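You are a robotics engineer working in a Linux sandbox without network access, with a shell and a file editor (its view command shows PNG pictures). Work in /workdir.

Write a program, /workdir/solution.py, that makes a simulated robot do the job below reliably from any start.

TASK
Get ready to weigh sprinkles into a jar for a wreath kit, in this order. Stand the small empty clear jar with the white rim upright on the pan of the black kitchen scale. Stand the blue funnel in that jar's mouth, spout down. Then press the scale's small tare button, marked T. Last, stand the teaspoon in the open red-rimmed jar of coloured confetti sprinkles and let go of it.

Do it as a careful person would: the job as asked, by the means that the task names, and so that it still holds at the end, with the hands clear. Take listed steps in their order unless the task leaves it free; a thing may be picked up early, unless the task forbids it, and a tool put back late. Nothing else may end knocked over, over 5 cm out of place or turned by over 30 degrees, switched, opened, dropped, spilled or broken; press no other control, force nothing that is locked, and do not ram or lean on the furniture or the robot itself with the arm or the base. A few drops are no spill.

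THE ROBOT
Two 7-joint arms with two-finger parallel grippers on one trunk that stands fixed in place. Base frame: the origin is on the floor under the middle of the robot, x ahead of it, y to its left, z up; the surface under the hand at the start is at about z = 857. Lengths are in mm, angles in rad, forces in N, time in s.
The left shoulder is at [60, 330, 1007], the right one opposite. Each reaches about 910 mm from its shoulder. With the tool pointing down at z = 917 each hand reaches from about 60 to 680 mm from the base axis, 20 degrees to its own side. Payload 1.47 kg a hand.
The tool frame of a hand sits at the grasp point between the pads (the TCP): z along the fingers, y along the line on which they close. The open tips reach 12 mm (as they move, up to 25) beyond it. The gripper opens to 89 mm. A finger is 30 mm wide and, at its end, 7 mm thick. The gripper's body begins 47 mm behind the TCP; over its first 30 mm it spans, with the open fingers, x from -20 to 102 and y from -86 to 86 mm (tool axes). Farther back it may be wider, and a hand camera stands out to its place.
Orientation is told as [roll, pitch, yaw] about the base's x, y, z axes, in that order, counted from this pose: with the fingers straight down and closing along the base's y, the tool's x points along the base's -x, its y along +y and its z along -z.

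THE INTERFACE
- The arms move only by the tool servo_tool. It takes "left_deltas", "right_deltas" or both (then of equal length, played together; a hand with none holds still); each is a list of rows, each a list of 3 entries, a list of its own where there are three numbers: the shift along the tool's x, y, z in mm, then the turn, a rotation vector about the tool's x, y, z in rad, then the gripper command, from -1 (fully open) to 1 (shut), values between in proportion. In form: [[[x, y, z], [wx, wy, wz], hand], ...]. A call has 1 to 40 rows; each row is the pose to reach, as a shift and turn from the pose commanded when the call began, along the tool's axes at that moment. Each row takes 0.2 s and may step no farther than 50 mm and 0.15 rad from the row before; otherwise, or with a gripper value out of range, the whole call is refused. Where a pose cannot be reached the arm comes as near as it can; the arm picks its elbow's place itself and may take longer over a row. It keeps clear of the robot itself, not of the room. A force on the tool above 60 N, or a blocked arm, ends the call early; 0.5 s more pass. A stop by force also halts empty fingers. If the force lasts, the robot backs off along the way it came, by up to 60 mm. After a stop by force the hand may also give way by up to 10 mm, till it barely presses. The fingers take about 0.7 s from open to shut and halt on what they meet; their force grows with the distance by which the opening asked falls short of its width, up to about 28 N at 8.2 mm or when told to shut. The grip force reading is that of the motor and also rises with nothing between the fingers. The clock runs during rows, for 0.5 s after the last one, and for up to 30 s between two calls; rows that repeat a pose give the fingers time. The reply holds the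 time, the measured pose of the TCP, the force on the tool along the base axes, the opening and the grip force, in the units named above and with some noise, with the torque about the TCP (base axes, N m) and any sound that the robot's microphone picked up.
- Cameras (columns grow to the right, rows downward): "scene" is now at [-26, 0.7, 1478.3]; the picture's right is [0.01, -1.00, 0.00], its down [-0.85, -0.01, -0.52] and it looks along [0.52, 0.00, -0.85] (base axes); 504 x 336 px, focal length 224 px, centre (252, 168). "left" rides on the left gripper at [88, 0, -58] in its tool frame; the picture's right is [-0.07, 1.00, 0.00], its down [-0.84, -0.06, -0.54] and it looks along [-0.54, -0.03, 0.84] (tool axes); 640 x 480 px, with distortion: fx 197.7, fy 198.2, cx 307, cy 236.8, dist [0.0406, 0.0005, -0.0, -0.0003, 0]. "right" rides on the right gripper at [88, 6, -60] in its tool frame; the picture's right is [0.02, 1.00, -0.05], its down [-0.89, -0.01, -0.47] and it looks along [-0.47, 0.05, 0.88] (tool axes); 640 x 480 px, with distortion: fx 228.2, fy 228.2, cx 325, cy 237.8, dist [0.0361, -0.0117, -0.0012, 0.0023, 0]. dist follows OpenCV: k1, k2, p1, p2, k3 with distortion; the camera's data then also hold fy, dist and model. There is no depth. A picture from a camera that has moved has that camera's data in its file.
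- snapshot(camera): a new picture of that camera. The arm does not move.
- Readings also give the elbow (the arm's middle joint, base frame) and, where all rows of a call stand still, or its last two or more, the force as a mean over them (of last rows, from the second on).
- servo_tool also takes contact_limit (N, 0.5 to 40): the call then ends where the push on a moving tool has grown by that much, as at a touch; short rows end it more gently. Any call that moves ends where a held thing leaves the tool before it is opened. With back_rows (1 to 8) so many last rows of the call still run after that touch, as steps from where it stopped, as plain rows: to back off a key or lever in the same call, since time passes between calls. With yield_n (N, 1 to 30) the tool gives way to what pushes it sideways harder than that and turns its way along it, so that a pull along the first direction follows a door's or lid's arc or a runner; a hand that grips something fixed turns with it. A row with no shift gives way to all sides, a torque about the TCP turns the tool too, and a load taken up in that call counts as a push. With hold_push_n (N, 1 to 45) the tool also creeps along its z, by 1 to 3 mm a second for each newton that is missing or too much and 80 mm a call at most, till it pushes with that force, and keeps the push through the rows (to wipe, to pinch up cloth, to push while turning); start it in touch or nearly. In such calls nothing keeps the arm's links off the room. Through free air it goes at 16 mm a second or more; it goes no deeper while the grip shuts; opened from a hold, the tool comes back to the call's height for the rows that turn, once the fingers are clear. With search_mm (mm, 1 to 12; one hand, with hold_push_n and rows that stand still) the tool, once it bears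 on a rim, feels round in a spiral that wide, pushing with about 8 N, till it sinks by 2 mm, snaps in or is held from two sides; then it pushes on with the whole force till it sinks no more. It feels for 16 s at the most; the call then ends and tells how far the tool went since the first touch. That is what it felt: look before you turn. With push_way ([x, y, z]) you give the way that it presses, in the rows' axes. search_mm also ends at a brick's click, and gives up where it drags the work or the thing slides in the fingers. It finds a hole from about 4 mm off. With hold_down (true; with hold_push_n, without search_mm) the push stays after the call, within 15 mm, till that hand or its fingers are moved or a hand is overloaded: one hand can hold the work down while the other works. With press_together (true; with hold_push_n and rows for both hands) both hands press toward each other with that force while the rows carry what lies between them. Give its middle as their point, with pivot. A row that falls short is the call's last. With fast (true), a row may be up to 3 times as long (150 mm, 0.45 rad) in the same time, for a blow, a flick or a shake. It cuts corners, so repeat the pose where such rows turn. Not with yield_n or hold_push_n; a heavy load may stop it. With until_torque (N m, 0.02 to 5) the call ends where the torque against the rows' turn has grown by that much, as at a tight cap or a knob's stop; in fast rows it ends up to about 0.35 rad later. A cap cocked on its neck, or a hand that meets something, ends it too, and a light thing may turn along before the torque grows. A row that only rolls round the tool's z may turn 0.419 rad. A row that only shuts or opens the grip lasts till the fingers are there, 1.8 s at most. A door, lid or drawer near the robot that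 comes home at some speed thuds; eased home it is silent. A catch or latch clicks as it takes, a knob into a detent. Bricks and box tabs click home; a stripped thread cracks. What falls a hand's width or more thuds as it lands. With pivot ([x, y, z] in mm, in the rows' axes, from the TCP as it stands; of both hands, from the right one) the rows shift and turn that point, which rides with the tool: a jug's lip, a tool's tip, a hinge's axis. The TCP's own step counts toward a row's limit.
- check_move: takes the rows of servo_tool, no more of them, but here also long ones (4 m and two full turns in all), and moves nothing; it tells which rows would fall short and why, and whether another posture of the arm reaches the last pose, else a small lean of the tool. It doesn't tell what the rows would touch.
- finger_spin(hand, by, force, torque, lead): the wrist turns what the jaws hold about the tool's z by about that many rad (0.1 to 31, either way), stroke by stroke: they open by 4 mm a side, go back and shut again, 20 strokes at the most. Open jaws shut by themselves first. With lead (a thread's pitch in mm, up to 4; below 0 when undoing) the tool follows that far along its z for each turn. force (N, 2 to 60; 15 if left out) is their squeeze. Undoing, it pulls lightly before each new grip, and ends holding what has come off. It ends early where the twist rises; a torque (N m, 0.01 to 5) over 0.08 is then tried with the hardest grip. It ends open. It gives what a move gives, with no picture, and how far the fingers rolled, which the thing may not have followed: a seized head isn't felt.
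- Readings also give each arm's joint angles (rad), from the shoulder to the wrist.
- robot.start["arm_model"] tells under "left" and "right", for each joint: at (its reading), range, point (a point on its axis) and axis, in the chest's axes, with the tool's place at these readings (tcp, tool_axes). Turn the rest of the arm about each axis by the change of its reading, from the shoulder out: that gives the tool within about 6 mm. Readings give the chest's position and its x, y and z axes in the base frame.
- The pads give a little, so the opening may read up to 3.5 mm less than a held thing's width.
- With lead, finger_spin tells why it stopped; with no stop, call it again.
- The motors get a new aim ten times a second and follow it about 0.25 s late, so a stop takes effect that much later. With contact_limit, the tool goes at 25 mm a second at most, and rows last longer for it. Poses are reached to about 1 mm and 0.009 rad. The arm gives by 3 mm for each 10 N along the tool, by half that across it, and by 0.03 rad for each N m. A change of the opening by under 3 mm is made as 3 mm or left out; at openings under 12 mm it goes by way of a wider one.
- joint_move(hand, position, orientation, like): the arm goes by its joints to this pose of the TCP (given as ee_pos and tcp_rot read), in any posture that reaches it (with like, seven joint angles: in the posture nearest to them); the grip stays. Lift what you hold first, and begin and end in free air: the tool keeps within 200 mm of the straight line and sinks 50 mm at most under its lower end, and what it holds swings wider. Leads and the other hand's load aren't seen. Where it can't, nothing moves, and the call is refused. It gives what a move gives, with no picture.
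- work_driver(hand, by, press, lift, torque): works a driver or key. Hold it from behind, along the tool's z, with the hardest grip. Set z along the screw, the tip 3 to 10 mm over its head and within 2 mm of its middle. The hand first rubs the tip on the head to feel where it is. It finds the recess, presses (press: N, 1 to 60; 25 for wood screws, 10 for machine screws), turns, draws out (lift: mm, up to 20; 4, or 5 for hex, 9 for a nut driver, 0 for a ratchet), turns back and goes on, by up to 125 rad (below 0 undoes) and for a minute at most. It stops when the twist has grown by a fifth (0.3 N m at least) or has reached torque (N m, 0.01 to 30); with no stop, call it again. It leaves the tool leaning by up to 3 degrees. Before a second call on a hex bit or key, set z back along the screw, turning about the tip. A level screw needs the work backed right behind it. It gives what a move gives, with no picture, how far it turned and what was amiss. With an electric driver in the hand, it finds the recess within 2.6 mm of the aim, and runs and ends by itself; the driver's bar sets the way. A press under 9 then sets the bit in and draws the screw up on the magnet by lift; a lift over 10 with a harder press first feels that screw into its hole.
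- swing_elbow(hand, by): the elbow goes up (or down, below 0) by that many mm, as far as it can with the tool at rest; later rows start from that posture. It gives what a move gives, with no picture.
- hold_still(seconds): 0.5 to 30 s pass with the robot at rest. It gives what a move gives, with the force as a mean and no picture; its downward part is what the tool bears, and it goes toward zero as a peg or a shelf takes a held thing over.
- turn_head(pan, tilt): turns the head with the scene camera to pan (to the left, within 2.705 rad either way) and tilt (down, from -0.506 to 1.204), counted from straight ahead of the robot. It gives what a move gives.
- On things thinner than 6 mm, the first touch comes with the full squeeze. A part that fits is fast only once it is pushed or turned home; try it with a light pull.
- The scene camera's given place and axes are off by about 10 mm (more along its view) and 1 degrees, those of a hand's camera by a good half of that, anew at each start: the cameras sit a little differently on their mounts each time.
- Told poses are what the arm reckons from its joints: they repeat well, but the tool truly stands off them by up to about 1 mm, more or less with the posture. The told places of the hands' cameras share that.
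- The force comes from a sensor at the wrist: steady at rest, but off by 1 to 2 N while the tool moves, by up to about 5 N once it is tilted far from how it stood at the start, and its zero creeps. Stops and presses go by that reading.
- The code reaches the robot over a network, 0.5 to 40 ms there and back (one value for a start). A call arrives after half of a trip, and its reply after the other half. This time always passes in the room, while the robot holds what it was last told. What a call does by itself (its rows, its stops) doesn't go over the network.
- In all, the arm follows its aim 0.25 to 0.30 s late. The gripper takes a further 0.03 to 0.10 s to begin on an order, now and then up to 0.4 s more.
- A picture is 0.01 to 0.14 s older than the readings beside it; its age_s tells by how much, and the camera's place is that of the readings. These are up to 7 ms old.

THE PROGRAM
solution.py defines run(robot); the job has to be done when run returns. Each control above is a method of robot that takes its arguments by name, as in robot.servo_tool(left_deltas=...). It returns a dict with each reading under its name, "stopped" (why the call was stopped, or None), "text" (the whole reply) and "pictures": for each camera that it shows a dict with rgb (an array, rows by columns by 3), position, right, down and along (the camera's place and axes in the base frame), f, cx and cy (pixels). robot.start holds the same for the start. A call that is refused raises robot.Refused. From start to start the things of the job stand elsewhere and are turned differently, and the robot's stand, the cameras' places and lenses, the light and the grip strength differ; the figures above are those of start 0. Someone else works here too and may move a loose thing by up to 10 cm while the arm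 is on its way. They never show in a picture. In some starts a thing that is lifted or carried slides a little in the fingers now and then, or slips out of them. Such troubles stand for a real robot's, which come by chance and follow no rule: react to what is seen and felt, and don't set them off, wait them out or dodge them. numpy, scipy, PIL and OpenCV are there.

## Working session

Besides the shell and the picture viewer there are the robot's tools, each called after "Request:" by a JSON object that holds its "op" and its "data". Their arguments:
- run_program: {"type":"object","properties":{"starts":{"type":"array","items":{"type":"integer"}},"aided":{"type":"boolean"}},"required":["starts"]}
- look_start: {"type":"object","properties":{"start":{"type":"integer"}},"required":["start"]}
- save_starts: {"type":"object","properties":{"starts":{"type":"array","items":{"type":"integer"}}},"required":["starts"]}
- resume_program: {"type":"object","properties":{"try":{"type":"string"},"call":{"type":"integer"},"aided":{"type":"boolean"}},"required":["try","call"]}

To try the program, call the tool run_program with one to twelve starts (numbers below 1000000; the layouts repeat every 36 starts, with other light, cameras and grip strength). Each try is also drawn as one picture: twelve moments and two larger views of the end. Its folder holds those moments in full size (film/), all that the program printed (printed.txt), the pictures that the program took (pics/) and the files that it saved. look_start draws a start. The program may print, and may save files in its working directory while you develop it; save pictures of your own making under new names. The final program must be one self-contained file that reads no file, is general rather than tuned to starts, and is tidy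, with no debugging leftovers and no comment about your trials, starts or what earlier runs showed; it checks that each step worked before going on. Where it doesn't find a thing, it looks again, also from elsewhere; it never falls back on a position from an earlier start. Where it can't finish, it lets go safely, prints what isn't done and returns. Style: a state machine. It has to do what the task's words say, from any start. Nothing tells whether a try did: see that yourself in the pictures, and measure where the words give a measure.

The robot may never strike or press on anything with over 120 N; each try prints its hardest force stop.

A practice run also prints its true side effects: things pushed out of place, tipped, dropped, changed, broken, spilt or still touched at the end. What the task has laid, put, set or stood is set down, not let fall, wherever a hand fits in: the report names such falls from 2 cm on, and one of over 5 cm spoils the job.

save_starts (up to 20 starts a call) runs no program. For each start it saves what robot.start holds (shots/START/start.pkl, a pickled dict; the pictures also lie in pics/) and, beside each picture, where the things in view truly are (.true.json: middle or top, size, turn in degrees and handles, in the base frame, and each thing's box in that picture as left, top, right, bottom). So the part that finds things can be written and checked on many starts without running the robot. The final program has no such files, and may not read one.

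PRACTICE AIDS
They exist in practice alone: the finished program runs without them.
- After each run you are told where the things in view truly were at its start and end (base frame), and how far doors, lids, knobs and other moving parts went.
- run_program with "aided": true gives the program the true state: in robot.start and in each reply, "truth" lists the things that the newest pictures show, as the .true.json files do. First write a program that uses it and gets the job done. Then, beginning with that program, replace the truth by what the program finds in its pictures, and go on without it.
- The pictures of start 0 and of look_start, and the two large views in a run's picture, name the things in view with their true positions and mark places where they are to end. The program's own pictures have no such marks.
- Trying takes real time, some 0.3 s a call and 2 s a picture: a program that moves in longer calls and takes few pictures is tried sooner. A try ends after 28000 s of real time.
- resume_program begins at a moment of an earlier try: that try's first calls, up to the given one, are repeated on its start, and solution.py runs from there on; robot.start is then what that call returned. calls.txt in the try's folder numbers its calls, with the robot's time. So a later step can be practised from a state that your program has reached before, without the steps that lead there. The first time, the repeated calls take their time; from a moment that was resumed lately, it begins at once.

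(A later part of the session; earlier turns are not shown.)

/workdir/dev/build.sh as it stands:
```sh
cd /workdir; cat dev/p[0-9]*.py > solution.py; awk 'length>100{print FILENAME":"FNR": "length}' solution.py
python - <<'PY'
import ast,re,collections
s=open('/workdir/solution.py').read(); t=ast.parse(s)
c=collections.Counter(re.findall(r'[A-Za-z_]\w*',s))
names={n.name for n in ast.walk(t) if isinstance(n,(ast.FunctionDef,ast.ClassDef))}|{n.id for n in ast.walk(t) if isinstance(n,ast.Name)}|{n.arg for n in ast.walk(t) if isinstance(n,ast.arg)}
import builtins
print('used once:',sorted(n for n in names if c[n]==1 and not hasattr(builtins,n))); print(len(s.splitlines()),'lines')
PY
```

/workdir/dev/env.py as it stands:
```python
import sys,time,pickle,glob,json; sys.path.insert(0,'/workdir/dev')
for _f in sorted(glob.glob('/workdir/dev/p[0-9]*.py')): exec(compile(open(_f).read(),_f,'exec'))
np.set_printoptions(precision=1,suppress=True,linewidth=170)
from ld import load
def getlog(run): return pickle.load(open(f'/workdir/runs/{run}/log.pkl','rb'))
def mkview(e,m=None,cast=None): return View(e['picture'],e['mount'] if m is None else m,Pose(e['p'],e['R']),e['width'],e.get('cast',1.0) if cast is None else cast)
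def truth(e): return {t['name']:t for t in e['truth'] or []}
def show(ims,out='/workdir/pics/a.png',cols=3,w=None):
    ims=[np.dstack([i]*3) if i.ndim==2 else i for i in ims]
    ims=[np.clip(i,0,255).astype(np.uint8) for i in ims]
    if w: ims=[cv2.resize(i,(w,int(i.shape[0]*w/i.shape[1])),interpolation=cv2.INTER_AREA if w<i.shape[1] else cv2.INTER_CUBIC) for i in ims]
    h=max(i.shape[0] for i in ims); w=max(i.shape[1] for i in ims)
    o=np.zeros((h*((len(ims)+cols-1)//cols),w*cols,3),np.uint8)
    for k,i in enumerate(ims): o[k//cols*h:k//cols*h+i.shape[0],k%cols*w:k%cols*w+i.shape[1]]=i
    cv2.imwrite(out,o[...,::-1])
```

```bash
cd /workdir && sed -n 940,1400p solution.py
```

```text
# ---------------------------------------------------------------- moving and looking about

@dataclass
class Option:
    """One way to do a step: an arm, the poses it goes through, and how much it is disliked."""
    arm: Arm
    route: list
    penalty: float = 0.0
    opening: float = FULL_OPENING
    posture: np.ndarray = None


def viewpoint(target, azimuth, lean, distance):
    """The tool pose from which the hand camera faces the target."""
    axes = leaning_tool(azimuth, lean)
    sight = np.array([88.0, 0.0, -58.0]) + distance * np.array([-0.5, 0.0, 0.866])
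    return Pose(target - axes @ sight, axes)


def displacement(name, before, after):
    """How far a thing has moved, leaving out turns that don't show."""
    marks = {"jar": [[0, 0, 0], JAR_HEIGHT * UP], "sprinkles": [[0, 0, 0]],
             "funnel": [[0, 0, 0], FUNNEL_TIP]}.get(name, [[-60, 0, 0], [60, 0, 0]])
    return float(np.linalg.norm(after.apply(marks) - before.apply(marks), axis=1).max())


class Bench:
    """Both arms and what is known of the table and the things on it."""

    # Patterns to search and to refine with, height of the thing's origin, least score.
    LOOKS = {"jar": (WHITE_RIM, WHITE_RIM, MAT_THICKNESS, 0.5),
             "sprinkles": (RED_RIM, RED_RIM, 0.0, 0.5),
             "scale": (SCALE_TOP, SCALE_DISPLAY, MAT_THICKNESS + SCALE_HEIGHT, 0.55),
             "spoon": (SPOON, SPOON, 0.0, 0.6)}
    BEYOND_DOUBT = 1.15  # a score so many times the least one ends a search
    # Upright cylinders that cover each thing: a point of it, the radius, the rise over the point.
    BULK = {"jar": [([0, 0, 30], 28, 30)],
            "sprinkles": [([0, 0, 30], 28, 30)],
            "spoon": [([-55, 0, 0], 15, 4), ([0, 0, 0], 15, 12), ([48, 0, 0], 22, 14)],
            "scale": [([x, y, 0], 48, 2) for x in (-44, 44) for y in (-70, -24, 24, 70)],
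            "funnel": [(point, 20, 5) for point in [*circle(45, 0, 12), [62, 0, 0]]]
            + [([0, 0, z], radius, 8) for z, radius in ((0, 40), (30, 40), (65, 25), (120, 10))]}
    SEARCH_SPOTS = ((340, 60), (340, 340), (600, 280), (620, 0), (600, -260), (330, -330))

    def __init__(self, robot):
        self.link = Link(robot)
        self.left, self.right = self.arms = [Arm(self.link, side) for side in ("left", "right")]
        self.table = 857.0
        self.edge = None
        self.things = {}
        self.last_places = {}
        self.last_choice = None
        self.bad_choices = []
        self.variety = 0.0
        self.dice = np.random.default_rng(0)
        self.parking = {}
        for arm in self.arms:
            spot = np.array([350, np.sign(arm.chain.shoulder[1]) * 510, self.table + 300])
            pose = Pose(spot, leaning_tool(0, 5 * DEG))
            posture = arm.chain.solve([pose], arm.chain.seeds(pose)[1:2])[0][0]
            self.parking[arm] = Option(arm, [pose], posture=posture)

    def other(self, arm):
        return self.right if arm is self.left else self.left

    def on_table(self, points):
        inward, aside, _ = np.moveaxis(self.edge.inverse().apply(points), -1, 0)
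        return (inward > 0) & (inward < 680) & (np.abs(aside) < 660)

    def on_pan(self, point, margin=0.0):
        offset = self.things["scale"].inverse().apply(point) - PAN
        return bool((np.abs(offset[:2]) < PAN_HALF - margin).all() and offset[2] > -9)

    def off_scale(self, points):
        """How far points lie outside the scale's outline, seen from above."""
        if "scale" not in self.things:
            return np.inf
        return (np.abs(self.things["scale"].inverse().apply(points)[..., :2]) - SCALE_HALF).max(-1)

    # ---- planning

    def posts(self, *ignored):
        held = [arm.load.name for arm in self.arms if arm.load]
        return [(pose.apply(point), radius, pose.apply(point)[2] + rise)
                for name, pose in self.things.items() if name not in (*ignored, *held)
                for point, radius, rise in self.BULK[name]]

    def room(self, arm, *ignored):
        parked = self.parking[self.other(arm)]
        (centres,), radii = parked.arm.chain.spheres(parked.posture[None])
        upper_arm = np.linspace(parked.arm.chain.shoulder, centres[0], 5, endpoint=False)
        shoulders = [(each.chain.shoulder, 70, each.chain.shoulder[2] + 70) for each in self.arms]
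        return Room(self.table, self.posts(*ignored) + shoulders,
                    np.vstack([upper_arm, centres]), np.concatenate([np.full(5, 80), radii]))

    def cramped(self, grip, opening, name):
        """A penalty for fingers that come near other things than the one they take."""
        corners = [[x, side * (opening / 2 + thickness), z] for x in (-15, 15) for side in (-1, 1)
                   for z, thickness in ((18, 8), (-25, 16))]
        return max(0.0, 10 - post_distance(grip.apply(corners), self.posts(name)).min())

    def carry_height(self, start, end, radius):
        """The level that clears all things beside the straight way from start to end."""
        line = np.linspace(start, end, 25)
        tops = [top for centre, size, top in self.posts()
                if np.linalg.norm((line - centre)[:, :2], axis=1).min() < size + radius]
        return max([self.table, *tops]) + 25

    def dislike(self, option):
        """The option's penalty, raised for each time that one like it has not worked out."""
        end = option.route[-1]
        repeats = sum(bad.arm is option.arm and level_distance(bad.route[-1].p, end.p) < 40
                      and turn_between(bad.route[-1], end) < 0.4 for bad in self.bad_choices)
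        return option.penalty + 1.5 * repeats + self.variety * self.dice.random()

    def rate(self, options, *ignored, from_here=False):
        """The cost of each option; each is also given the posture to begin it in."""
        costs = np.full(len(options), np.inf)
        for arm in self.arms:
            own = [k for k, option in enumerate(options) if option.arm is arm]
            if own:
                costs[own], postures = rate_routes(
                    arm.chain, [options[k].route for k in own], options[0].opening,
                    self.room(arm, *ignored), arm.posture, from_here)
                for k, posture in zip(own, postures):
                    options[k].posture = posture
        return costs + [self.dislike(option) for option in options]

    def choose(self, options, *ignored, from_here=False):
        costs = self.rate(options, *ignored, from_here=from_here)
        if not np.isfinite(costs).any():
            raise NoWay("no clear way to do the step is in reach")
        self.last_choice = options[int(np.argmin(costs))]
        return self.last_choice

    # ---- moving

    def overhead(self, arm, pose, posture):
        """A pose and posture over the given ones, high enough to swing about in."""
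        height = max(pose.p[2], self.table + (290 if arm.load else 235))
        inward = heading(bearing(arm.chain.shoulder - pose.p))
        poses = [Pose(at_height(pose.p, height) + pull * inward, pose.R)
                 for pull in (0, 30, 60, 100, 150)]
        postures, exact = arm.chain.solve(poses, [posture] * len(poses))
        crowding = np.maximum(0, 20 - self.room(arm).clearance(*arm.chain.spheres(postures))) / 4
        best = np.argmin(arm.chain.strain(postures) + crowding + 1e3 * ~exact + range(len(poses)))
        return poses[best], postures[best]

    def swing_over(self, arm, pose, posture, splits=2):
        """Goes by the joints; in two halves where the robot finds no way in one."""
        try:
            arm.swing_to(pose, posture)
        except NoWay:
            if not splits:
                raise
            halfway = (arm.posture + posture) / 2
            (place,), (axes,), _, _ = arm.chain.forward(halfway[None])
            self.swing_over(arm, *self.overhead(arm, Pose(place, axes), halfway), splits - 1)
            self.swing_over(arm, pose, posture, splits - 1)

    def go_to(self, option):
        """Brings the option's arm to the start of its route, straight if that is close by."""
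        arm, goal = option.arm, option.route[0]
        postures = np.linspace(arm.posture, option.posture, 8)
        room = self.room(arm)
        if (np.abs(option.posture - arm.posture).max() > 0.5
                or room.clearance(*arm.chain.spheres(postures, option.opening)).min() < 0
                or room.clearance(np.linspace(arm.pose.p, goal.p, 10), 30.0) < 0):
            pose, _ = self.overhead(arm, arm.pose, arm.posture)
            if pose.p[2] > arm.pose.p[2] + 5:
                arm.move(pose)
            self.swing_over(arm, *self.overhead(arm, goal, option.posture))
        if not arm.load and arm.opening != option.opening:
            arm.grip(option.opening)
        if (np.linalg.norm(arm.pose.p - goal.p) > 2
                or np.abs(option.posture - arm.posture).max() > 0.02):
            arm.move(goal)

    def park(self, arm):
        if np.linalg.norm(arm.pose.p - self.parking[arm].route[0].p) > 20:
            self.go_to(self.parking[arm])

    def withdraw(self, arm):
        """Frees an empty hand from whatever it has met, and parks it."""
        if arm.width > arm.opening + 2.5:
            arm.grip(min(arm.width + 20, FULL_OPENING), rows=5)
        if arm.pose.p[2] < self.table + 200:
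            arm.slide(arm.pose.backed(50), step=8)
        self.park(arm)

    def begin(self, options, *ignored):
        """Picks the best option, parks the other arm and goes to the start of the route."""
        option = self.choose(options, *ignored)
        self.park(self.other(option.arm))
        self.go_to(option)
        return option

    def carry(self, options, *ignored):
        """Carries a load along a route, or else by the joints; returns the pose left to go to."""
        try:
            option = self.choose(options, *ignored, from_here=True)
        except NoWay:
            endings = [replace(option, route=option.route[-2:]) for option in options]
            option = self.begin(endings, *ignored)
        else:
            for pose in option.route[1:-1]:
                option.arm.move(pose, step=20, turn_step=0.09)
        return option.route[-1]

    # ---- looking

    def look_down(self, target, distance, sideways=0.0):
        """A picture of the target from above, taken by a free hand."""
        options = [Option(arm, [viewpoint(target, bearing(target - arm.chain.shoulder) + sideways
                                          + skew * DEG, lean * DEG, distance)],
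                          abs(lean - (10 if sideways else 25)) / 40 + abs(skew) / 100
                          + level_distance(arm.pose.p, target) / 1000)
                   for arm in self.arms if not arm.load
                   for lean in (-10, 10, 25, 45) for skew in (-40, 0, 40)]
        return self.begin(options).arm.look()

    def look_round(self, target, distance):
        """Pictures of the target from three sides, each taken only when it is asked for."""
        return (self.look_down(target, distance, sideways * DEG) for sideways in (0, 60, -60))

    def sight(self, name, view, near=None):
        """How surely the view shows the thing (1 and more is sure), and its pose."""
        centre, reach = (view.camera.p, 300.0) if near is None else (near, 130.0)
        if name == "funnel":
            agreement, pose = find_funnel(view, self.table, self.on_table)
            return agreement / 0.7, pose
        if name == "spoon":
            view = view.table_only(self.edge)
        rough, fine, height, least = self.LOOKS[name]
        score, pose = rough.search(
            view, at_height(centre, self.table + height), reach,
            lambda spots: self.on_table(spots) & (name == "scale" or self.off_scale(spots) > 24))
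        if name == "jar" and "scale" in self.things:
            raised_score, raised = rough.search(view, self.things["scale"].p, 140.0,
                                                lambda points: self.off_scale(points) < 0)
            if raised_score > score - 0.15:
                score, pose = raised_score, raised
        fine_score, pose = fine.refine(view, pose)
        return min(score, fine_score) / least, pose

    def update(self, name, view):
        """Finds the thing near where it was; returns how far it is from there, or infinity."""
        before = self.things[name]
        if name == "scale":
            score, pose = SCALE_DISPLAY.refine(view, before)
            if score > 0.55 and level_distance(pose.apply(DISPLAY), before.apply(DISPLAY)) < 5:
                return 0.0
        sureness, pose = self.sight(name, view, before.p)
        if sureness < 1:
            return np.inf
        self.things[name] = pose
        return displacement(name, before, pose)

    def lose(self, name):
        if name in self.things:
            self.last_places[name] = self.things.pop(name).p

    def search_spots(self, name):
        """Where to look for a lost thing: where it was, then all over the table."""
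        spots = self.SEARCH_SPOTS
        if name in self.last_places:
            near = self.last_places[name]
            spots = sorted([near, *spots], key=lambda spot: level_distance(spot, near))
        return [at_height(spot, self.table) for spot in spots]

    def pose_of(self, name):
        """The thing's pose; if it is lost, it is looked for."""
        if name in self.things:
            return self.things[name]
        spots = self.search_spots(name)
        sweeps = [[(spots[0], 290, sideways * DEG) for sideways in (0, 60)]
                  + [(spot, 340, 0.0) for spot in spots[1:]],
                  [(spot, 300, -60 * DEG) for spot in spots]]
        for sweep in sweeps:
            best = (0.0, None)
            for look in sweep:
                best = max(best, self.sight(name, self.look_down(*look)), key=lambda seen: seen[0])
                if best[0] > self.BEYOND_DOUBT:
                    break
            if best[0] >= 1:
                self.things[name] = best[1]
                return best[1]
        raise Missing(f"the {name} is nowhere to be seen")

    def tipped_jar(self):
        """Looks for the empty jar on its side, on the mat or on the scale; returns its pose."""
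        grounds = ((self.table + MAT_THICKNESS, self.on_table),
                   (self.pose_of("scale").p[2], lambda points: self.off_scale(points) < 20))
        for spot in self.search_spots("jar"):
            views = list(self.look_round(spot, 290))
            score, pose = max((find_tipped_jar(views, at_height(spot, level), allowed)
                               for level, allowed in grounds), key=lambda found: found[0])
            if score > 0.58:
                return pose
        raise Missing("the jar is not seen lying anywhere either")

    def close_in(self, name, options_for, *ignored):
        """Goes before the thing until a look shows it in place; returns arm and fitted route."""
        seen_from_elsewhere = False
        for _ in range(5):
            before = self.pose_of(name)
            try:
                option = self.begin(list(options_for(before)), *ignored)
            except NoWay:
                self.lose(name)
                raise
            moved = self.update(name, option.arm.look())
            if moved < STILL or (moved == np.inf and seen_from_elsewhere):
                after = self.things[name]
                rotation = after.R @ before.R.T if name == "spoon" else np.eye(3)
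                return option.arm, [pose.turned(rotation, before.p).shifted(after.p - before.p)
                                    for pose in option.route]
            if moved == np.inf:
                self.lose(name)
                seen_from_elsewhere = displacement(name, before, self.pose_of(name)) < STILL
        raise Setback(f"the {name} does not stay where it is seen")


# ---------------------------------------------------------------- the job

class State(enum.Enum):
    SURVEY = enum.auto()
    TAKE_JAR = enum.auto()
    TAKE_TIPPED_JAR = enum.auto()
    RIGHT_JAR = enum.auto()
    PLACE_JAR = enum.auto()
    TAKE_FUNNEL = enum.auto()
    HAND_OVER = enum.auto()
    PLACE_FUNNEL = enum.auto()
    TARE = enum.auto()
    TAKE_SPOON = enum.auto()
    PLACE_SPOON = enum.auto()
    REVIEW = enum.auto()
    RECOVER = enum.auto()
    GIVE_UP = enum.auto()
    END = enum.auto()


# The steps in their order: the state that begins each, and its wording.
STEPS = {"jar": (State.TAKE_JAR, "stand the empty jar on the scale"),
         "funnel": (State.TAKE_FUNNEL, "stand the funnel in the jar"),
         "tare": (State.TARE, "press the tare button"),
         "spoon": (State.TAKE_SPOON, "stand the teaspoon in the sprinkles")}
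MOST_SETBACKS, MOST_REPEATS = 16, 5
TARE_FORCES = (16, 27, 40)
SPOON_GRIPS = ((36, 0), (26, 0), (16, 0), (7, 0), (0, 0), (7, 180), (18, 180))  # lean, roll
JAR_SPOT = np.array([-8.0, 28.0, 0.0])  # on the pan, a little away from the button


def lowest_edge(axes):
    """The middle of the lowest edge of the shut finger tips, as an offset from the TCP."""
    side = np.clip(-axes[2, :2] / 0.1, -1, 1)
    return axes @ [15 * side[0], 7 * side[1], 25]


def rim_pinches(funnel, offset=0.0):
    """The two tool poses that pinch the funnel's wall near its highest place, clear of the tab."""
    angle = wrap(bearing(funnel.R.T @ UP) + offset)
    outward = heading(np.copysign(max(abs(angle), 38 * DEG), angle))
    slope = FUNNEL_FLARE - 5 * DEG
    inward = np.cos(slope) * UP - np.sin(slope) * outward
    return [funnel @ Pose(54.5 * outward + 6 * UP, axes_from(inward, side * np.cross(UP, outward)))
            for side in (-1, 1)]


def spoon_routes(foot, grasp):
    """Ways for a spoon that is held like that: in sight of the jar, over it, just in, down."""
    stages = ((40, 0, JAR_HEIGHT + 30), (8, 0, JAR_HEIGHT + 20), (8, 1, 45), (18, 4, 5))
    return [[spoon_over(foot, azimuth, tilt * DEG, [aside, 0, height]) @ grasp.inverse()
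             for tilt, aside, height in stages] for azimuth in np.arange(0, 360, 20) * DEG]


class Job:
    """Each state is a method that does and checks one step and returns the next state."""

    def __init__(self, robot):
        self.bench = Bench(robot)
        self.surveyed = False
        self.done = set()
        self.presses = 0
        self.setbacks = []

    def run(self):
        state = State.SURVEY
        while state is not State.END:
            try:
                state = getattr(self, state.name.lower())()
            except (Setback, ValueError, cv2.error) as setback:
                state = self.after_setback(f"{state.name}: {setback}", State.RECOVER)

    def after_setback(self, what, state):
        """Goes on to the state, with more varied choices, unless too much has gone wrong."""
        print(what)
        self.bench.variety = min(0.25 * len(self.setbacks), 1.5)
        self.setbacks.append(what)
        hopeless = len(self.setbacks) > MOST_SETBACKS or self.setbacks.count(what) > MOST_REPEATS
        return State.GIVE_UP if hopeless else state

    def next_step(self):
        return next((STEPS[step][0] for step in STEPS if step not in self.done), State.REVIEW)

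    def finish(self, step, confirmed):
        """Notes the step as done; unless a picture confirms that, it is reviewed first."""
        self.done.add(step)
        return self.next_step() if confirmed else State.REVIEW

    # ---- handling

    def holder(self):
        return next((arm for arm in self.bench.arms if arm.load), None)

    @staticmethod
    def feel_way(arm, goal, what):
        if arm.slide(goal, step=5, contact_limit=5):
            raise Setback(f"the {arm.side} hand met something on its way to {what}")

    def seize(self, arm, name, widths, use):
        """Eases the fingers up to the thing, shuts them hard, and checks width and force."""
        arm.grip(widths[1], rows=4)
        arm.grip(0.0)
        if not widths[0] < arm.width < widths[1]:
            raise Setback(f"the fingers shut to {arm.width:.0f} mm, which is not the {name}")
        if arm.reading("finger_force") < 10:
            raise Setback(f"the grip on the {name} is weak")
        arm.load = Load(name, arm.pose.inverse() @ self.bench.things[name], widths, arm.pose, use)
        return use

    def let_go(self, arm):
        load, arm.load = arm.load, None
        self.bench.things[load.name] = arm.pose @ load.grasp
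        return load.name

    def release(self, arm, opening, retreat):
        self.let_go(arm)
        arm.grip(opening, rows=7)
        arm.move(arm.pose.backed(retreat), step=8)

    def set_down(self, arm):
        """Lowers what is between the fingers until it rests, and opens them."""
        self.bench.lose(self.let_go(arm))
        arm.command("hold_still", seconds=1.0)
        if arm.width > 2.5:
            arm.slide(Pose(at_height(arm.pose.p, self.bench.table + 15), arm.pose.R), step=2,
                      contact_limit=3)
            arm.grip(arm.width + 25, rows=7)

    def put_back(self, arm):
        """Sets the load down where it was taken, or else right under the hand."""
        with contextlib.suppress(Setback):
            self.bench.begin([Option(arm, [arm.load.taken_at.shifted(45 * UP)])])
        self.set_down(arm)
        self.bench.withdraw(arm)

    def clear_hands(self):
```

```bash
cd /workdir && sed -n 1400,1830p solution.py
```

```text
    def clear_hands(self):
        """Gets rid of what has slipped, and takes the empty hands out of the way."""
        for arm in self.bench.arms:
            if arm.load and arm.load.slipped:
                self.set_down(arm)
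        for arm in sorted(self.bench.arms, key=lambda each: -each.pose.p[2]):
            if not arm.load:
                self.bench.withdraw(arm)

    # ---- checks

    def jar_on_pan(self, view):
        bench = self.bench
        sureness, jar = bench.sight("jar", view, bench.things["scale"].p)
        if sureness >= 1:
            bench.things["jar"] = jar
        return sureness >= 1 and bench.on_pan(jar.p, JAR_RADIUS)

    def funnel_in_jar(self, view):
        things = self.bench.things
        if "jar" not in things or not self.bench.on_pan(things["jar"].p):
            return False
        upright = Pose(things["jar"].p + (FUNNEL_LENGTH + 3) * UP, TOOL_DOWN)
        outline = Outline.around(view, upright)
        agreement, funnel = fit_funnel([outline], upright, (12.0, 0.25))
        offset, tilt = funnel.p - upright.p, angle_between(funnel.R[:, 2], -UP)
        if agreement < 0.65 or tilt > 35 * DEG or np.hypot(*offset[:2]) > 40 or abs(offset[2]) > 28:
            return False
        things["funnel"] = with_tab(outline, funnel)
        return True

    def steps_seen_on_scale(self):
        """Which of jar, funnel and tare hold, by as many looks at the scale as that takes."""
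        bench, holding, readings = self.bench, set(), []
        for view in bench.look_round(bench.pose_of("scale").apply(0.6 * DISPLAY), 380):
            if bench.update("scale", view) < np.inf:
                readings.append(display_reads_zero(view, bench.things["scale"]))
            if self.jar_on_pan(view):
                holding.add("jar")
            if self.funnel_in_jar(view):
                holding |= {"jar", "funnel"}
            if "funnel" in holding and self.presses and True in readings:
                holding.add("tare")
            if readings and self.done <= holding | {"spoon"}:
                return holding
        if not readings:
            bench.lose("scale")
            raise Setback("the scale is not seen where it was")
        if "funnel" in holding and False not in readings:  # glare on the display: go by the click
            holding |= self.done & {"tare"}
        return holding

    def spoon_in_sprinkles(self, view):
        """Whether a handle is seen to cross the jar's red rim and to lean out over it."""
        rim_seen = self.bench.update("sprinkles", view) < np.inf
        foot = self.bench.things["sprinkles"].p
        return rim_seen * rim_gap(view, foot) + handle_score(view, foot) / 2 > 0.52

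    def see_held_funnel(self, arm):
        view = arm.look()
        funnel = arm.pose @ arm.load.grasp
        agreement, funnel = fit_funnel([Outline.around(view, funnel)], funnel)
        if agreement < 0.65:
            raise Setback("the funnel is not seen in the hand")
        arm.load.grasp = arm.pose.inverse() @ funnel
        return view

    # ---- states

    def survey(self):
        """Calibrates both hand cameras on the cutting mat and finds the things."""
        bench, views = self.bench, {}
        for arm in (bench.right, bench.left):
            side, views[arm] = np.sign(arm.chain.shoulder[1]), []
            for x, y, azimuth, lean, distance in (
                    (590, side * 150, -15, 28, 330), (560, 75, -80, 10, 300),
                    (580, 75, -25, 50, 290), (560, 75, 60, 5, 300),
                    (340, side * 20, -45, 15, 330), (330, side * 320, 0, 0, 360)):
                target = np.array([x, y + 40 * bench.variety * bench.dice.normal(), bench.table])
                pose = viewpoint(target, side * azimuth * DEG, lean * DEG, distance)
                bench.begin([Option(arm, [pose])])
                views[arm].append(arm.look())
        errors, level = calibrate([views[arm][:4] for arm in bench.arms], bench.table)
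        bench.table = level - MAT_THICKNESS
        for arm, error in zip(bench.arms, errors):
            arm.mount_error, arm.cast = error, colour_cast(views[arm][:4], level)
        views = [view.corrected(arm.mount_error, arm.cast) for arm in views for view in views[arm]]
        bench.edge = table_edge(views, bench.table)
        for name in ("scale", "jar", "funnel", "sprinkles", "spoon"):
            sightings = [(*bench.sight(name, view), view.camera.p) for view in views]
            ranked = [(sureness - level_distance(pose.p, camera) / 1000, pose)
                      for sureness, pose, camera in sightings if sureness >= 1]
            if ranked:
                bench.things[name] = max(ranked, key=lambda entry: entry[0])[1]
        self.surveyed = True
        return self.next_step()

    def take_jar(self):
        bench = self.bench
        spot = bench.pose_of("scale").apply(JAR_SPOT)

        def options(jar):
            found = []
            for arm, lean, skew in itertools.product(bench.arms, (15, 24, 32, 40, 48, 56),
                                                     (-60, -30, 0, 30, 60)):
                grip, put = (Pose(foot + 34 * UP, leaning_tool(
                    bearing(foot - arm.chain.shoulder) + angle * DEG, lean * DEG))
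                    for foot, angle in ((jar.p, skew), (spot, 0)))
                route = [grip.backed(95), grip, grip.shifted(40 * UP), put.shifted(22 * UP), put]
                penalty = (abs(skew) / 100 + abs(lean - 32) / 30 + bench.cramped(grip, 80, "jar")
                           + level_distance(arm.pose.p, jar.p) / 1000)
                found.append(Option(arm, route, penalty, 80))
            return found

        try:
            arm, route = bench.close_in("jar", options, "jar")
        except Missing:
            return self.after_setback("TAKE_JAR: no standing jar is seen", State.TAKE_TIPPED_JAR)
        self.feel_way(arm, route[1], "the jar")
        return self.seize(arm, "jar", (44, 56), State.PLACE_JAR)

    def take_tipped_jar(self):
        """Takes a jar that has fallen over, if it can with the fingers leaning towards its foot."""
        bench = self.bench
        jar, options = bench.tipped_jar(), []
        for arm, end, lean in itertools.product(bench.arms, (-1, 1), (0, 30, 56)):
            axes = leaning_tool(bearing(end * jar.R[:, 2]), lean * DEG)
            grip = Pose(jar.apply(26 * UP), axes).backed(6)
            penalty = 5 * ((end, lean) != (-1, 56)) + bench.cramped(grip, 76, "jar")
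            options.append(Option(arm, [grip.shifted(70 * UP), grip], penalty, 76))
        option = bench.begin(options)
        self.feel_way(option.arm, option.route[1], "the jar")
        bench.things["jar"] = jar
        return self.seize(option.arm, "jar", (44, 56), State.RIGHT_JAR)

    def right_jar(self):
        """Stands the held jar on the mat, or else lays it down there for a better grip."""
        bench, arm = self.bench, self.holder()
        jar, options = arm.pose @ arm.load.grasp, []
        middle = jar.apply(JAR_RADIUS * UP)
        for aside, yaw, righting in itertools.product(
                (80, 160, 240), range(0, 360, 30), (swing(jar.R[:, 2], UP), np.eye(3))):
            spot = bench.edge.apply([310, aside, MAT_THICKNESS + JAR_RADIUS])
            rotation = turn(yaw * DEG * UP) @ righting
            put = arm.pose.turned(rotation, middle).shifted(spot - middle)
            axis = rotation @ jar.R[:, 2]
            penalty = (4 * axis[0] - 10 * axis[2] + turn_between(arm.pose, put) ** 2 / 2
                       + bench.cramped(put, 110, "jar"))
            route = [arm.pose, arm.pose.shifted(50 * UP), put.shifted(50 * UP), put]
            options.append(Option(arm, route, penalty, 76))
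        if not arm.slide(bench.carry(options).shifted(-12 * UP), step=2, contact_limit=3):
            raise Setback("the jar did not come to rest on the mat")
        self.release(arm, 76, 80)
        stands = bench.things["jar"].R[2, 2] > 0.7
        bench.lose("jar")
        if stands:
            return State.TAKE_JAR
        return self.after_setback("RIGHT_JAR: the jar needs a new grip", State.TAKE_TIPPED_JAR)

    def place_jar(self):
        bench, arm = self.bench, self.holder()
        spot, foot = bench.pose_of("scale").apply(JAR_SPOT), (arm.pose @ arm.load.grasp).p
        height = max(foot[2], bench.carry_height(foot, spot, 60))
        lifted = arm.pose.shifted((height - foot[2]) * UP)
        options = []
        for skew in range(-60, 61, 20):
            yaw = bearing(spot - arm.chain.shoulder) + skew * DEG - bearing(lifted.R[:, 2])
            put = arm.pose.turned(turn(yaw * UP), foot).shifted(spot - foot)
            route = [arm.pose, lifted, put.shifted((height - spot[2]) * UP), put]
            options.append(Option(arm, route, abs(skew) / 100))
        put = bench.carry(options)
        if STILL < bench.update("scale", arm.look()) < np.inf:
            raise Setback("the scale is not where it was")
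        if not arm.slide(put.shifted(-12 * UP), step=2, contact_limit=3):
            raise Setback("the jar did not come to rest on the pan")
        self.release(arm, 80, 100)
        view = arm.look()
        return self.finish("jar", bench.update("scale", view) < np.inf and self.jar_on_pan(view))

    def take_funnel(self):
        """Takes the funnel by its spout, or by its rim if it lies with its mouth in reach."""
        bench = self.bench

        def standing(funnel):
            for arm, azimuth in itertools.product(bench.arms, np.arange(-180, 180, 20) * DEG):
                grip = Pose(funnel.apply([0, 0, 106]), leaning_tool(azimuth, 42 * DEG))
                away = bearing(arm.chain.shoulder - bench.other(arm).chain.shoulder)
                yield Option(arm, [grip.backed(80), grip, grip.shifted(50 * UP)],
                             0.2 * wrap(azimuth - away) ** 2 + 2 * (arm is bench.left))

        def lying(funnel):
            for arm, offset in itertools.product(bench.arms, (-50, -25, 0, 25, 50)):
                for pinch in rim_pinches(funnel, offset * DEG):
                    yield Option(arm, [pinch.backed(70), pinch, pinch.shifted(60 * UP)],
                                 abs(offset) / 25, 45)
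            for arm, lean in itertools.product(bench.arms, (42, 50)):
                axes = leaning_tool(bearing(-funnel.R[:, 2]), lean * DEG)
                grip = Pose(funnel.apply([0, 0, 90]), axes).backed(17)
                yield Option(arm, [grip.shifted(70 * UP), grip, grip.shifted(60 * UP)],
                             lean / 15 + bench.cramped(grip, 45, "funnel"), 45)

        def options(funnel):
            return standing(funnel) if funnel.R[2, 2] > 0.7 else lying(funnel)

        arm, (_, grip, _) = bench.close_in("funnel", options, "funnel")
        arm.opening = min(arm.opening, 55)
        self.feel_way(arm, grip, "the funnel")
        if bench.things["funnel"].inverse().apply(grip.p)[2] > FUNNEL_NECK:
            return self.seize(arm, "funnel", (9, 24), State.HAND_OVER)
        return self.seize(arm, "funnel", (2.5, 16), State.PLACE_FUNNEL)

    def hand_over(self):
        """Well inside the table, one hand offers the funnel and the other takes it by the rim."""
        bench, giver = self.bench, self.holder()
        taker, grasp = bench.other(giver), giver.load.grasp
        away = bearing(giver.chain.shoulder - taker.chain.shoulder)
        middle = (giver.pose @ grasp).apply(FUNNEL_MIDDLE)
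        bend = np.arctan2(-grasp.R[0, 2], -grasp.R[2, 2])  # from the fingers' way to the mouth's
        offers, takes = [], []
        for inward, aside, skew in itertools.product((125, 180), range(120, 331, 70), (-20, 0, 20)):
            spot = bench.edge.apply([inward, aside * np.sin(away), 0])
            spot[2] = max(bench.table + 110, bench.carry_height(middle, spot, 90) + 70)
            axes = leaning_tool(away + (skew + 180 * (bend > 0)) * DEG,
                                np.copysign(98 * DEG, bend) - bend)
            offer = Pose(spot - axes @ grasp.apply(FUNNEL_MIDDLE), axes)
            lifted = giver.pose.shifted((spot[2] - middle[2]) * UP)
            penalty = abs(aside - 200) / 120 - inward / 35 + spot[2] / 50
            offers.append(Option(giver, [giver.pose, lifted, offer, offer.backed(70)], penalty, 50))
            pinch = max(rim_pinches(offer @ grasp), key=lambda pose: pose.R[0, 0])
            takes.append(Option(taker, [pinch.backed(70), pinch], opening=45))
        costs = bench.rate(offers, from_here=True) + bench.rate(takes)
        if not np.isfinite(costs).any():
            raise Setback("there is no room to hand the funnel over")
        offer, take = offers[np.argmin(costs)], takes[np.argmin(costs)]
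        giver.move(offer.route[1], step=12)
        giver.move(offer.route[2], step=20, turn_step=0.09)
        bench.go_to(take)
        funnel = giver.pose @ grasp
        outlines = [Outline.around(arm.look(), funnel) for arm in (giver, taker)]
        agreement, funnel = fit_funnel(outlines, funnel)
        if agreement < 0.6:
            raise Setback("the funnel is not seen in the hand that offers it")
        funnel = bench.things["funnel"] = with_tab(outlines[0], funnel)
        giver.load.grasp = giver.pose.inverse() @ funnel
        pinch = max(rim_pinches(funnel), key=lambda pose: pose.R[:, 0] @ taker.pose.R[:, 0])
        taker.move(pinch.backed(45))
        self.feel_way(taker, pinch, "the funnel's rim")
        state = self.seize(taker, "funnel", (2.5, 16), State.PLACE_FUNNEL)
        self.release(giver, 50, 70)
        bench.park(giver)
        return state

    def place_funnel(self):
        bench, arm = self.bench, self.holder()

        def upright(tip_height):
            funnel = arm.pose @ arm.load.grasp
            tip = funnel.apply(FUNNEL_TIP)
            return arm.pose.turned(swing(funnel.R[:, 2], -UP), tip).shifted(
                bench.things["jar"].p + tip_height * UP - tip)

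        self.see_held_funnel(arm)
        foot, middle = bench.things["jar"].p, arm.load.grasp.apply(FUNNEL_MIDDLE)
        spot = arm.pose.apply(middle)
        options = []
        for skew, pull in itertools.product(range(-105, 106, 15), (0, 50, 100)):
            nearer = spot + pull * heading(bearing(arm.chain.shoulder - spot))
            lift = max(0, bench.carry_height(spot, nearer, 100) + 95 - spot[2])
            hover = upright(JAR_HEIGHT + 22)
            yaw = bearing(foot - arm.chain.shoulder) + skew * DEG - bearing(hover.R[:, 2])
            hover = hover.turned(turn(yaw * UP), foot)
            righted = hover.shifted(at_height(nearer - hover.apply(middle), 0))
            route = [arm.pose, arm.pose.shifted(lift * UP), righted, hover, hover.shifted(-80 * UP)]
            options.append(Option(arm, route, (abs(skew) + pull / 2 + lift) / 100, 30))
        bench.carry(options, "jar")
        for _ in range(5):
            if not self.jar_on_pan(self.see_held_funnel(arm)):
                raise Setback("the jar is not seen on the pan under the funnel")
            tip = (arm.pose @ arm.load.grasp).apply(FUNNEL_TIP)
            if level_distance(tip, bench.things["jar"].p) < 4:
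                break
            arm.move(upright(JAR_HEIGHT + 22), step=8, turn_step=0.04)
        if arm.slide(upright(JAR_HEIGHT - 18), step=3, contact_limit=3):
            raise Setback("the spout met the jar's rim")
        self.see_held_funnel(arm)
        arm.move(upright(JAR_HEIGHT - 22), step=3)
        arm.slide(upright(-4), step=2, contact_limit=3)
        self.see_held_funnel(arm)
        if (arm.pose @ arm.load.grasp).apply(FUNNEL_TIP)[2] > foot[2] + 16:
            raise Setback("the spout did not go down into the jar")
        self.release(arm, 30, 70)
        return self.finish("funnel", self.funnel_in_jar(arm.look()))

    def tare(self):
        """Presses the button with shut fingers that lean clear of the funnel, harder each time."""
        bench = self.bench

        def options(scale):
            button, found = scale.apply(BUTTON), []
            inward = bearing(scale.apply(JAR_SPOT) - button)
            for arm, skew, lean, roll in itertools.product(
                    bench.arms, range(-120, 121, 30), (9, 18, 30, 42), (0, 90, 180, 270)):
                axes = leaning_tool(inward + skew * DEG, lean * DEG) @ turn(roll * DEG * UP)
                press = Pose(button - lowest_edge(axes), axes)
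                headroom = min(press.apply(Chain.HAND[:, :3])[:, 2] - Chain.HAND[:, 3]) - button[2]
                hides_display = axes[:, 0] @ scale.R[:, 0] > 0.6
                found.append(Option(arm, [press.shifted(60 * UP), press],
                                    lean / 20 + max(0, 45 - headroom) / 10 + hides_display, 0.0))
            return found

        arm, (hover, press) = bench.close_in("scale", options)
        force = TARE_FORCES[min(self.presses, len(TARE_FORCES) - 1)]
        arm.move(press.shifted(9 * UP), step=12)
        self.presses += 1
        arm.slide(press.shifted(-(6 + 1.2 * force) * UP), step=1, contact_limit=force)
        clicked = "click" in bench.link.readings["text"]
        arm.move(hover, step=12)
        zeroed = display_reads_zero(arm.look(), bench.things["scale"])
        if clicked or zeroed:
            return self.finish("tare", clicked and zeroed)
        if self.presses >= len(TARE_FORCES):
            raise Setback("the button does not click")
        return State.TARE

    def take_spoon(self):
        """Takes the handle with the fingers leaning towards the bowl, just over the table."""
        bench = self.bench
        foot = bench.pose_of("sprinkles").p

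        def options(spoon):
            for arm, (lean, roll) in itertools.product(bench.arms, SPOON_GRIPS):
                axes = leaning_tool(bearing(spoon.R[:, 0]), lean * DEG) @ turn(roll * DEG * UP)
                grip = Pose(spoon.apply([-21, 0, 0]) - lowest_edge(axes), axes)
                later = [Option(arm, route, opening=35)
                         for route in spoon_routes(foot, grip.inverse() @ spoon)[::2]]
                penalty = (abs(lean - 26) / 12 + bench.cramped(grip, 28, "spoon")
                           + bench.rate(later, "sprinkles", "spoon").min())
                yield Option(arm, [grip.shifted(80 * UP), grip], penalty, 40)

        arm, (_, grip) = bench.close_in("spoon", options)
        arm.opening = 28
        arm.move(grip.shifted(14 * UP), step=12)
        if not arm.slide(grip.shifted(-8 * UP), step=1, contact_limit=3):
            raise Setback("the fingers did not find the table beside the spoon")
        arm.move(arm.pose.shifted(1.5 * UP))
        return self.seize(arm, "spoon", (3, 14), State.PLACE_SPOON)

    def place_spoon(self):
        """Carries the spoon to the sprinkles, straight if the arm can, and lowers it into them."""
        bench, arm = self.bench, self.holder()

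        def tip_height():
            return (arm.pose @ arm.load.grasp).apply(SPOON_TIP)[2] - bench.table

        def options(jar, *lead_in):
            return [Option(arm, [*lead_in, *route], turn_between(arm.pose, route[0]), 35)
                    for route in spoon_routes(jar.p, arm.load.grasp)]

        arm.move(arm.pose.shifted(max(0, JAR_HEIGHT + 30 - tip_height()) * UP), step=12)
        straight = options(bench.pose_of("sprinkles"), arm.pose)
        costs = bench.rate(straight, from_here=True)
        if costs.min() < 6:
            bench.park(bench.other(arm))
            arm.move(straight[np.argmin(costs)].route[1], step=20)
        _, (_, hover, entered, down) = bench.close_in("sprinkles", options)
        arm.move(hover, turn_step=0.08)
        if arm.slide(entered, step=3, contact_limit=3):
            raise Setback("the spoon met the jar's rim")
        if STILL < bench.update("sprinkles", arm.look()) < np.inf:
            raise Setback("the jar of sprinkles is not where it was")
        arm.slide(down, step=1.5, contact_limit=2.5)
        if tip_height() > 24:
            raise Setback("the spoon did not go down into the sprinkles")
        self.release(arm, 30, 60)
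        return self.finish("spoon", confirmed=False)

    def review(self):
        """Looks from several sides at what has been set up, and notes which steps hold."""
        bench, holding = self.bench, self.steps_seen_on_scale()
        if self.presses:
            views = bench.look_round(bench.pose_of("sprinkles").p + JAR_HEIGHT * UP, 225)
            if any(map(self.spoon_in_sprinkles, views if "spoon" in self.done else [next(views)])):
                holding.add("spoon")
        undone, self.done = sorted(self.done - holding), holding
        for step in undone:
            bench.lose(step)
        if undone:
            return self.after_setback(f"REVIEW: to do again: {', '.join(undone)}", self.next_step())
        if holding != STEPS.keys():
            return self.next_step()
        for arm in bench.arms:
            bench.park(arm)
        return State.END

    def recover(self):
        """Goes on with what is still held, or puts it back and looks at how things stand."""
        bench, arm = self.bench, self.holder()
        if bench.last_choice and not (arm and arm.load.slipped):
            bench.bad_choices.append(bench.last_choice)
        self.clear_hands()
        arm = self.holder()
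        if arm and arm.load.retries:
            arm.load.retries -= 1
            return arm.load.use
        if arm:
            self.put_back(arm)
        return State.REVIEW if self.surveyed else State.SURVEY

    def give_up(self):
        with contextlib.suppress(Setback):
            self.clear_hands()
        if self.holder():
            with contextlib.suppress(Setback):
                self.put_back(self.holder())
        for step, (_, wording) in STEPS.items():
            if step not in self.done:
                print(f"Not done: {wording}.")
        return State.END


def run(robot):
    Job(robot).run()
```

```bash
cd /workdir/dev && cat fake.py | head -120 && cat ed.py && cat ends.py
```

```text
# kinematic stand-in for the robot with perfect perception: checks the planners over many layouts
import os
os.environ['OMP_NUM_THREADS']=os.environ['OPENBLAS_NUM_THREADS']='1'
exec(open('/workdir/dev/env.py').read())
import multiprocessing, io, contextlib
cv2.setNumThreads(1)
START=load(0)[0]
class Fake:
    class Refused(Exception): pass
    def __init__(s):
        s.start=dict(START); s.r=dict(START)
        chest=Pose(np.array(START["chest position"]), np.array(START["chest axes"]).T)
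        s.ch={h:Chain(START['arm_model'][h],chest) for h in('left','right')}
    def put(s,h,q):
        p,R,_,_=s.ch[h].forward(q[None]); s.r[h+'_ee_pos']=p[0]; s.r[h+'_joint angles']=q
        s.r[h+'_tcp_rot']=Rotation.from_matrix(R[0]@TOOL_DOWN).as_euler('xyz'); s.r['stopped']=None; s.r['text']='click'
    def hold_still(s,**k): return s.r
    def joint_move(s,hand,position,orientation,like):
        q,ok=s.ch[hand].solve([Pose(np.array(position),Rotation.from_euler('xyz',orientation).as_matrix()@TOOL_DOWN)],[like])
        if not ok[0]: raise s.Refused('unreachable')
        s.put(hand,q[0]); return s.r
W={}
def slide(self,goal,step=30,turn_step=.1,contact_limit=None):
    f=self.link.robot; a=self.pose; q=self.posture[None]
    touch=contact_limit and step<=2
    if touch: goal=goal.shifted(8*UP)
    for t in np.linspace(0,1,7)[1:]:
        q,ok=self.chain.solve([between(a,goal,t)],q,8)
        b=W['job'].bench; o=b.other(self); c,r=o.chain.spheres(o.posture[None],o.width)
        held=[x.load.name for x in b.arms if x.load]
        g=Room(b.table,b.posts(),c[0],r).clearance(*self.chain.spheres(q,self.width))[0]
        if g<W['gap'][0]: W['gap']=(round(g),W['state'])
    f.put(self.side,q[0]); self.link.readings.update(f.r)
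    return 'touch' if touch else None
Arm.slide=slide
def grip(self,opening,rows=1):
    self.opening=opening; w=opening
    if opening==0: w={'take_jar':50,'take_tipped_jar':50,'take_funnel':12,'hand_over':7,'take_spoon':8}.get(W['state'],0)
    self.link.readings[self.side+'_finger_force']=25
    self.link.robot.r[self.side+'_grip_width']=self.link.readings[self.side+'_grip_width']=w
Arm.grip=grip
Arm.look=lambda s:None
Arm.command=lambda s,c,**a:s.link.call(c,**a)['stopped']
Bench.update=lambda s,n,v:0.0
Job.jar_on_pan=Job.funnel_in_jar=lambda s,v:True
Job.spoon_in_sprinkles=lambda s,v:'spoon' in s.done
Job.see_held_funnel=Job.see_held_spoon=Job.see_held_jar=lambda s,a:None
Outline.around=classmethod(lambda c,v,p:None)
def fit_funnel(o,g,*a): return 1.0,g
def with_tab(o,p): return p
def display_reads_zero(v,s): return True
def survey(self):
    self.bench.things=dict(W['things']); self.surveyed=True
    self.bench.edge=Pose(np.array([W['things']['scale'].p[0]-362,0,857.]),np.eye(3))
    for a in self.bench.arms: self.bench.park(a)
    return self.next_step()
Job.survey=survey
_sw=Arm.swing_to
def sw(s,*a):
    if s.load: W["cost"]["swing"]=9
    return _sw(s,*a)
Arm.swing_to=sw
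_rate=Bench.rate
def rate(self,o,*a,**k):
    c=_rate(self,o,*a,**k); W['cost'][W['state']]=round(float(c.min()),1)
    if W['state']=='place_funnel':
        m=(o[0].arm.pose@o[0].arm.load.grasp).apply(FUNNEL_MIDDLE); r=o[int(np.argmin(c))].route
        W['spot']=(self.edge.inverse().apply(m).round(),self.edge.inverse().apply((r[-3]@o[0].arm.load.grasp).apply(FUNNEL_MIDDLE)).round() if len(r)>2 else None)
    return c
Bench.rate=rate
def layout(seed,lying=False):
    g=np.random.default_rng(seed); T=857.; U=g.uniform
    def P(x,y,z,yaw=None): return Pose(np.array([x,y,T+z]),turn((U(0,6.283) if yaw is None else yaw)*UP))
    while 1:
        t=dict(scale=P(U(515,655),U(-235,-50),20),jar=P(U(470,740),U(-40,380),2),funnel=P(U(215,420),U(-490,-90),0),spoon=P(U(225,410),U(-130,260),0),sprinkles=P(U(220,470),U(0,480),0))
        if lying:
            ax=np.cos(22*DEG)*heading(U(0,6.283))-np.sin(22*DEG)*UP
            t['funnel']=Pose(np.array([U(230,600),U(-450,100),T+53]),axes_from(ax,-UP)@turn(U(0.7,5.5)*UP))
        R=dict(scale=115,jar=35,funnel=70,spoon=60,sprinkles=35)
        if all(level_distance(t[a].p,t[b].p)>R[a]+R[b] for a,b in itertools.combinations(R,2)): return t
if 'tipped' in sys.argv:
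    _survey=Job.survey
    def sv(self):
        _survey(self); j=self.bench.things.pop('jar'); W['jar']=Pose(j.p+26*UP,axes_from(j.R[:,0],UP)).backed(30); return State.TAKE_TIPPED_JAR
    Job.survey=sv; Bench.tipped_jar=lambda s:W['jar']
    def lose(s,n):
        W['jar']=s.things.pop(n)
        if W['jar'].R[2,2]>0.7: s.things[n]=Pose(at_height(W['jar'].p,859),np.eye(3))
        else: W['jar']=Pose(at_height(W['jar'].p,885),W['jar'].R)
    Bench.lose=lose; Job.take_funnel=lambda s:State.END
    def af(s,w,st):
        s.setbacks.append(w)
        if len(s.setbacks)>1: raise Setback('again')
        return st
    Job.after_setback=af
def trial(seed):
    W.update(things=layout(seed,'lying' in sys.argv),gap=(99,''),cost={},state='survey'); job=W['job']=Job(Fake()); state=State.SURVEY; t0=time.time()
    try:
        while state is not State.END:
            W['state']=state.name.lower(); state=getattr(job,W['state'])()
        res='ok'
    except Setback as e: res=f"FAIL {W['state']} {e}"
    if res!='ok' or W['gap'][0]<3 or max(W['cost'].values())>8 or 'all' in sys.argv:
        print(seed,res,W['gap'],{k:v for k,v in W['cost'].items() if v>5},' '.join(f"{k[:3]}{p.p[:2].astype(int)}{bearing(p.R[:,2 if k=='funnel' and 'lying' in sys.argv else 0])/DEG:.0f}" for k,p in W['things'].items()),'%.0fs'%(time.time()-t0),flush=True)
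    if 'spots' in sys.argv: print(*W.get('spot',()),end='; ',flush=True)
    return res=='ok'
if __name__=='__main__':
    with multiprocessing.Pool(os.cpu_count()) as pool: r=pool.map(trial,eval(sys.argv[1]),1)
    print(sum(r),'of',len(r))
def sub(f,a,b,n=1):
    f='/workdir/dev/'+f; s=open(f).read(); assert s.count(a)==n,(f,a,s.count(a)); open(f,'w').write(s.replace(a,b))
# crops of the last pictures of scale and sprinkles in unaided runs
exec(open('/workdir/dev/env.py').read())
ims=[]
for run in sum([sorted(glob.glob(f'/workdir/runs/{a}*')) for a in sys.argv[1:]],[]):
    fs=sorted(glob.glob(run+'/pics/*.png'))[::-1]; got=[]
    for k,f in enumerate(fs):
        j=json.load(open(f[:-3]+'json')); j['rgb']=cv2.imread(f)[...,::-1]; v=View(j)
        r=int(j['f']*(0.45 if k==0 else 0.36)); cx,cy=int(j['cx']),int(j['cy']); s=np.s_[cy-r:cy+r,cx-r:cx+r]
        if k==0 or (blue_mask(v)[s].mean()>0.08 and j['position'][2]>1180):
            got.append(cv2.resize(v.rgb[s],(240,240),interpolation=cv2.INTER_CUBIC))
        if len(got)==2: break
    im=np.hstack(got[::-1]); cv2.putText(im,run.split('start')[-1],(2,18),0,.7,(255,255,0),2); ims.append(im)
show(ims,cols=3)
```

```bash
cd /workdir/dev && cp p8_job.py /tmp/p8_keep.py && sed -i 's/penalty = (4 \* axis\[0\] - 10 \* axis\[2\] + turn_between(arm.pose, put) \*\* 2 \/ 2/penalty = (6 * abs(axis[0]) - 10 * axis[2] + turn_between(arm.pose, put) ** 2 \/ 2/' p8_job.py && grep -n "abs(axis" p8_job.py && time python fake.py "range(0,200)" tipped | grep -E "FAIL| of |\(-[0-9][0-9]" | cut -c1-130
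```

```text
284:            penalty = (6 * abs(axis[0]) - 10 * axis[2] + turn_between(arm.pose, put) ** 2 / 2
14 FAIL right_jar the left hand fell short of its goal (None) (16, 'right_jar') {} sca[ 631 -168]-107 jar[702 229]-163 fun[ 371 -2
17 FAIL right_jar the left hand fell short of its goal (None) (16, 'right_jar') {} sca[ 633 -205]-159 jar[569  50]139 fun[ 302 -24
37 FAIL right_jar the left hand fell short of its goal (None) (16, 'right_jar') {} sca[ 613 -112]25 jar[659  93]162 fun[ 416 -464]
48 FAIL right_jar the right hand fell short of its goal (None) (3, 'take_tipped_jar') {} sca[ 569 -124]-175 jar[657 234]-49 fun[ 3
62 FAIL right_jar again (22, 'right_jar') {'take_tipped_jar': 5.1} sca[ 525 -153]117 jar[717 116]-79 fun[ 310 -358]-138 spo[254  8
65 FAIL right_jar the right hand fell short of its goal (None) (2, 'take_tipped_jar') {} sca[ 521 -139]135 jar[531 355]-146 fun[ 2
67 FAIL right_jar the left hand fell short of its goal (None) (16, 'right_jar') {} sca[ 573 -211]-175 jar[550 211]155 fun[ 278 -34
84 FAIL right_jar the right hand fell short of its goal (None) (3, 'take_tipped_jar') {} sca[617 -68]-90 jar[708  55]-95 fun[ 348 
89 FAIL right_jar again (21, 'right_jar') {'take_tipped_jar': 5.3} sca[595 -92]-97 jar[475 186]-36 fun[ 374 -225]107 spo[257  62]-
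102 FAIL right_jar again (27, 'right_jar') {} sca[ 537 -126]-63 jar[550 247]167 fun[ 397 -264]-2 spo[269 -87]124 spr[414 259]-27 1
108 FAIL right_jar again (26, 'right_jar') {} sca[ 541 -171]80 jar[661 316]26 fun[ 338 -448]-35 spo[293 163]-130 spr[442 255]107 1
137 FAIL right_jar the left hand fell short of its goal (None) (14, 'take_tipped_jar') {} sca[ 635 -184]154 jar[638 156]171 fun[ 3
148 FAIL right_jar again (27, 'right_jar') {} sca[ 604 -133]-94 jar[651 122]-20 fun[ 391 -402]-139 spo[344 108]-0 spr[468 152]142 
177 FAIL right_jar the right hand fell short of its goal (None) (3, 'take_tipped_jar') {} sca[ 579 -181]-169 jar[655  -3]-107 fun[
193 FAIL right_jar the right hand fell short of its goal (None) (16, 'right_jar') {} sca[ 585 -188]-107 jar[505 -12]-163 fun[ 314 
185 of 200
real	2m4.038s
user	4m5.330s
sys	0m0.184s
```

```bash
cd /workdir && sed -n 284,286p dev/p8_job.py | awk '{print length}' && sh dev/build.sh && python -c "import ast;ast.parse(open('solution.py').read())" && grep -n "open(\|pickle\|truth\|imwrite" solution.py
```

```text
93
56
84
used once: ['__matmul__', 'give_up', 'hand_over', 'place_funnel', 'place_jar', 'place_spoon', 'recover', 'review', 'right_jar', 'survey', 'take_funnel', 'take_jar', 'take_spoon', 'take_tipped_jar']
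1821 lines
```

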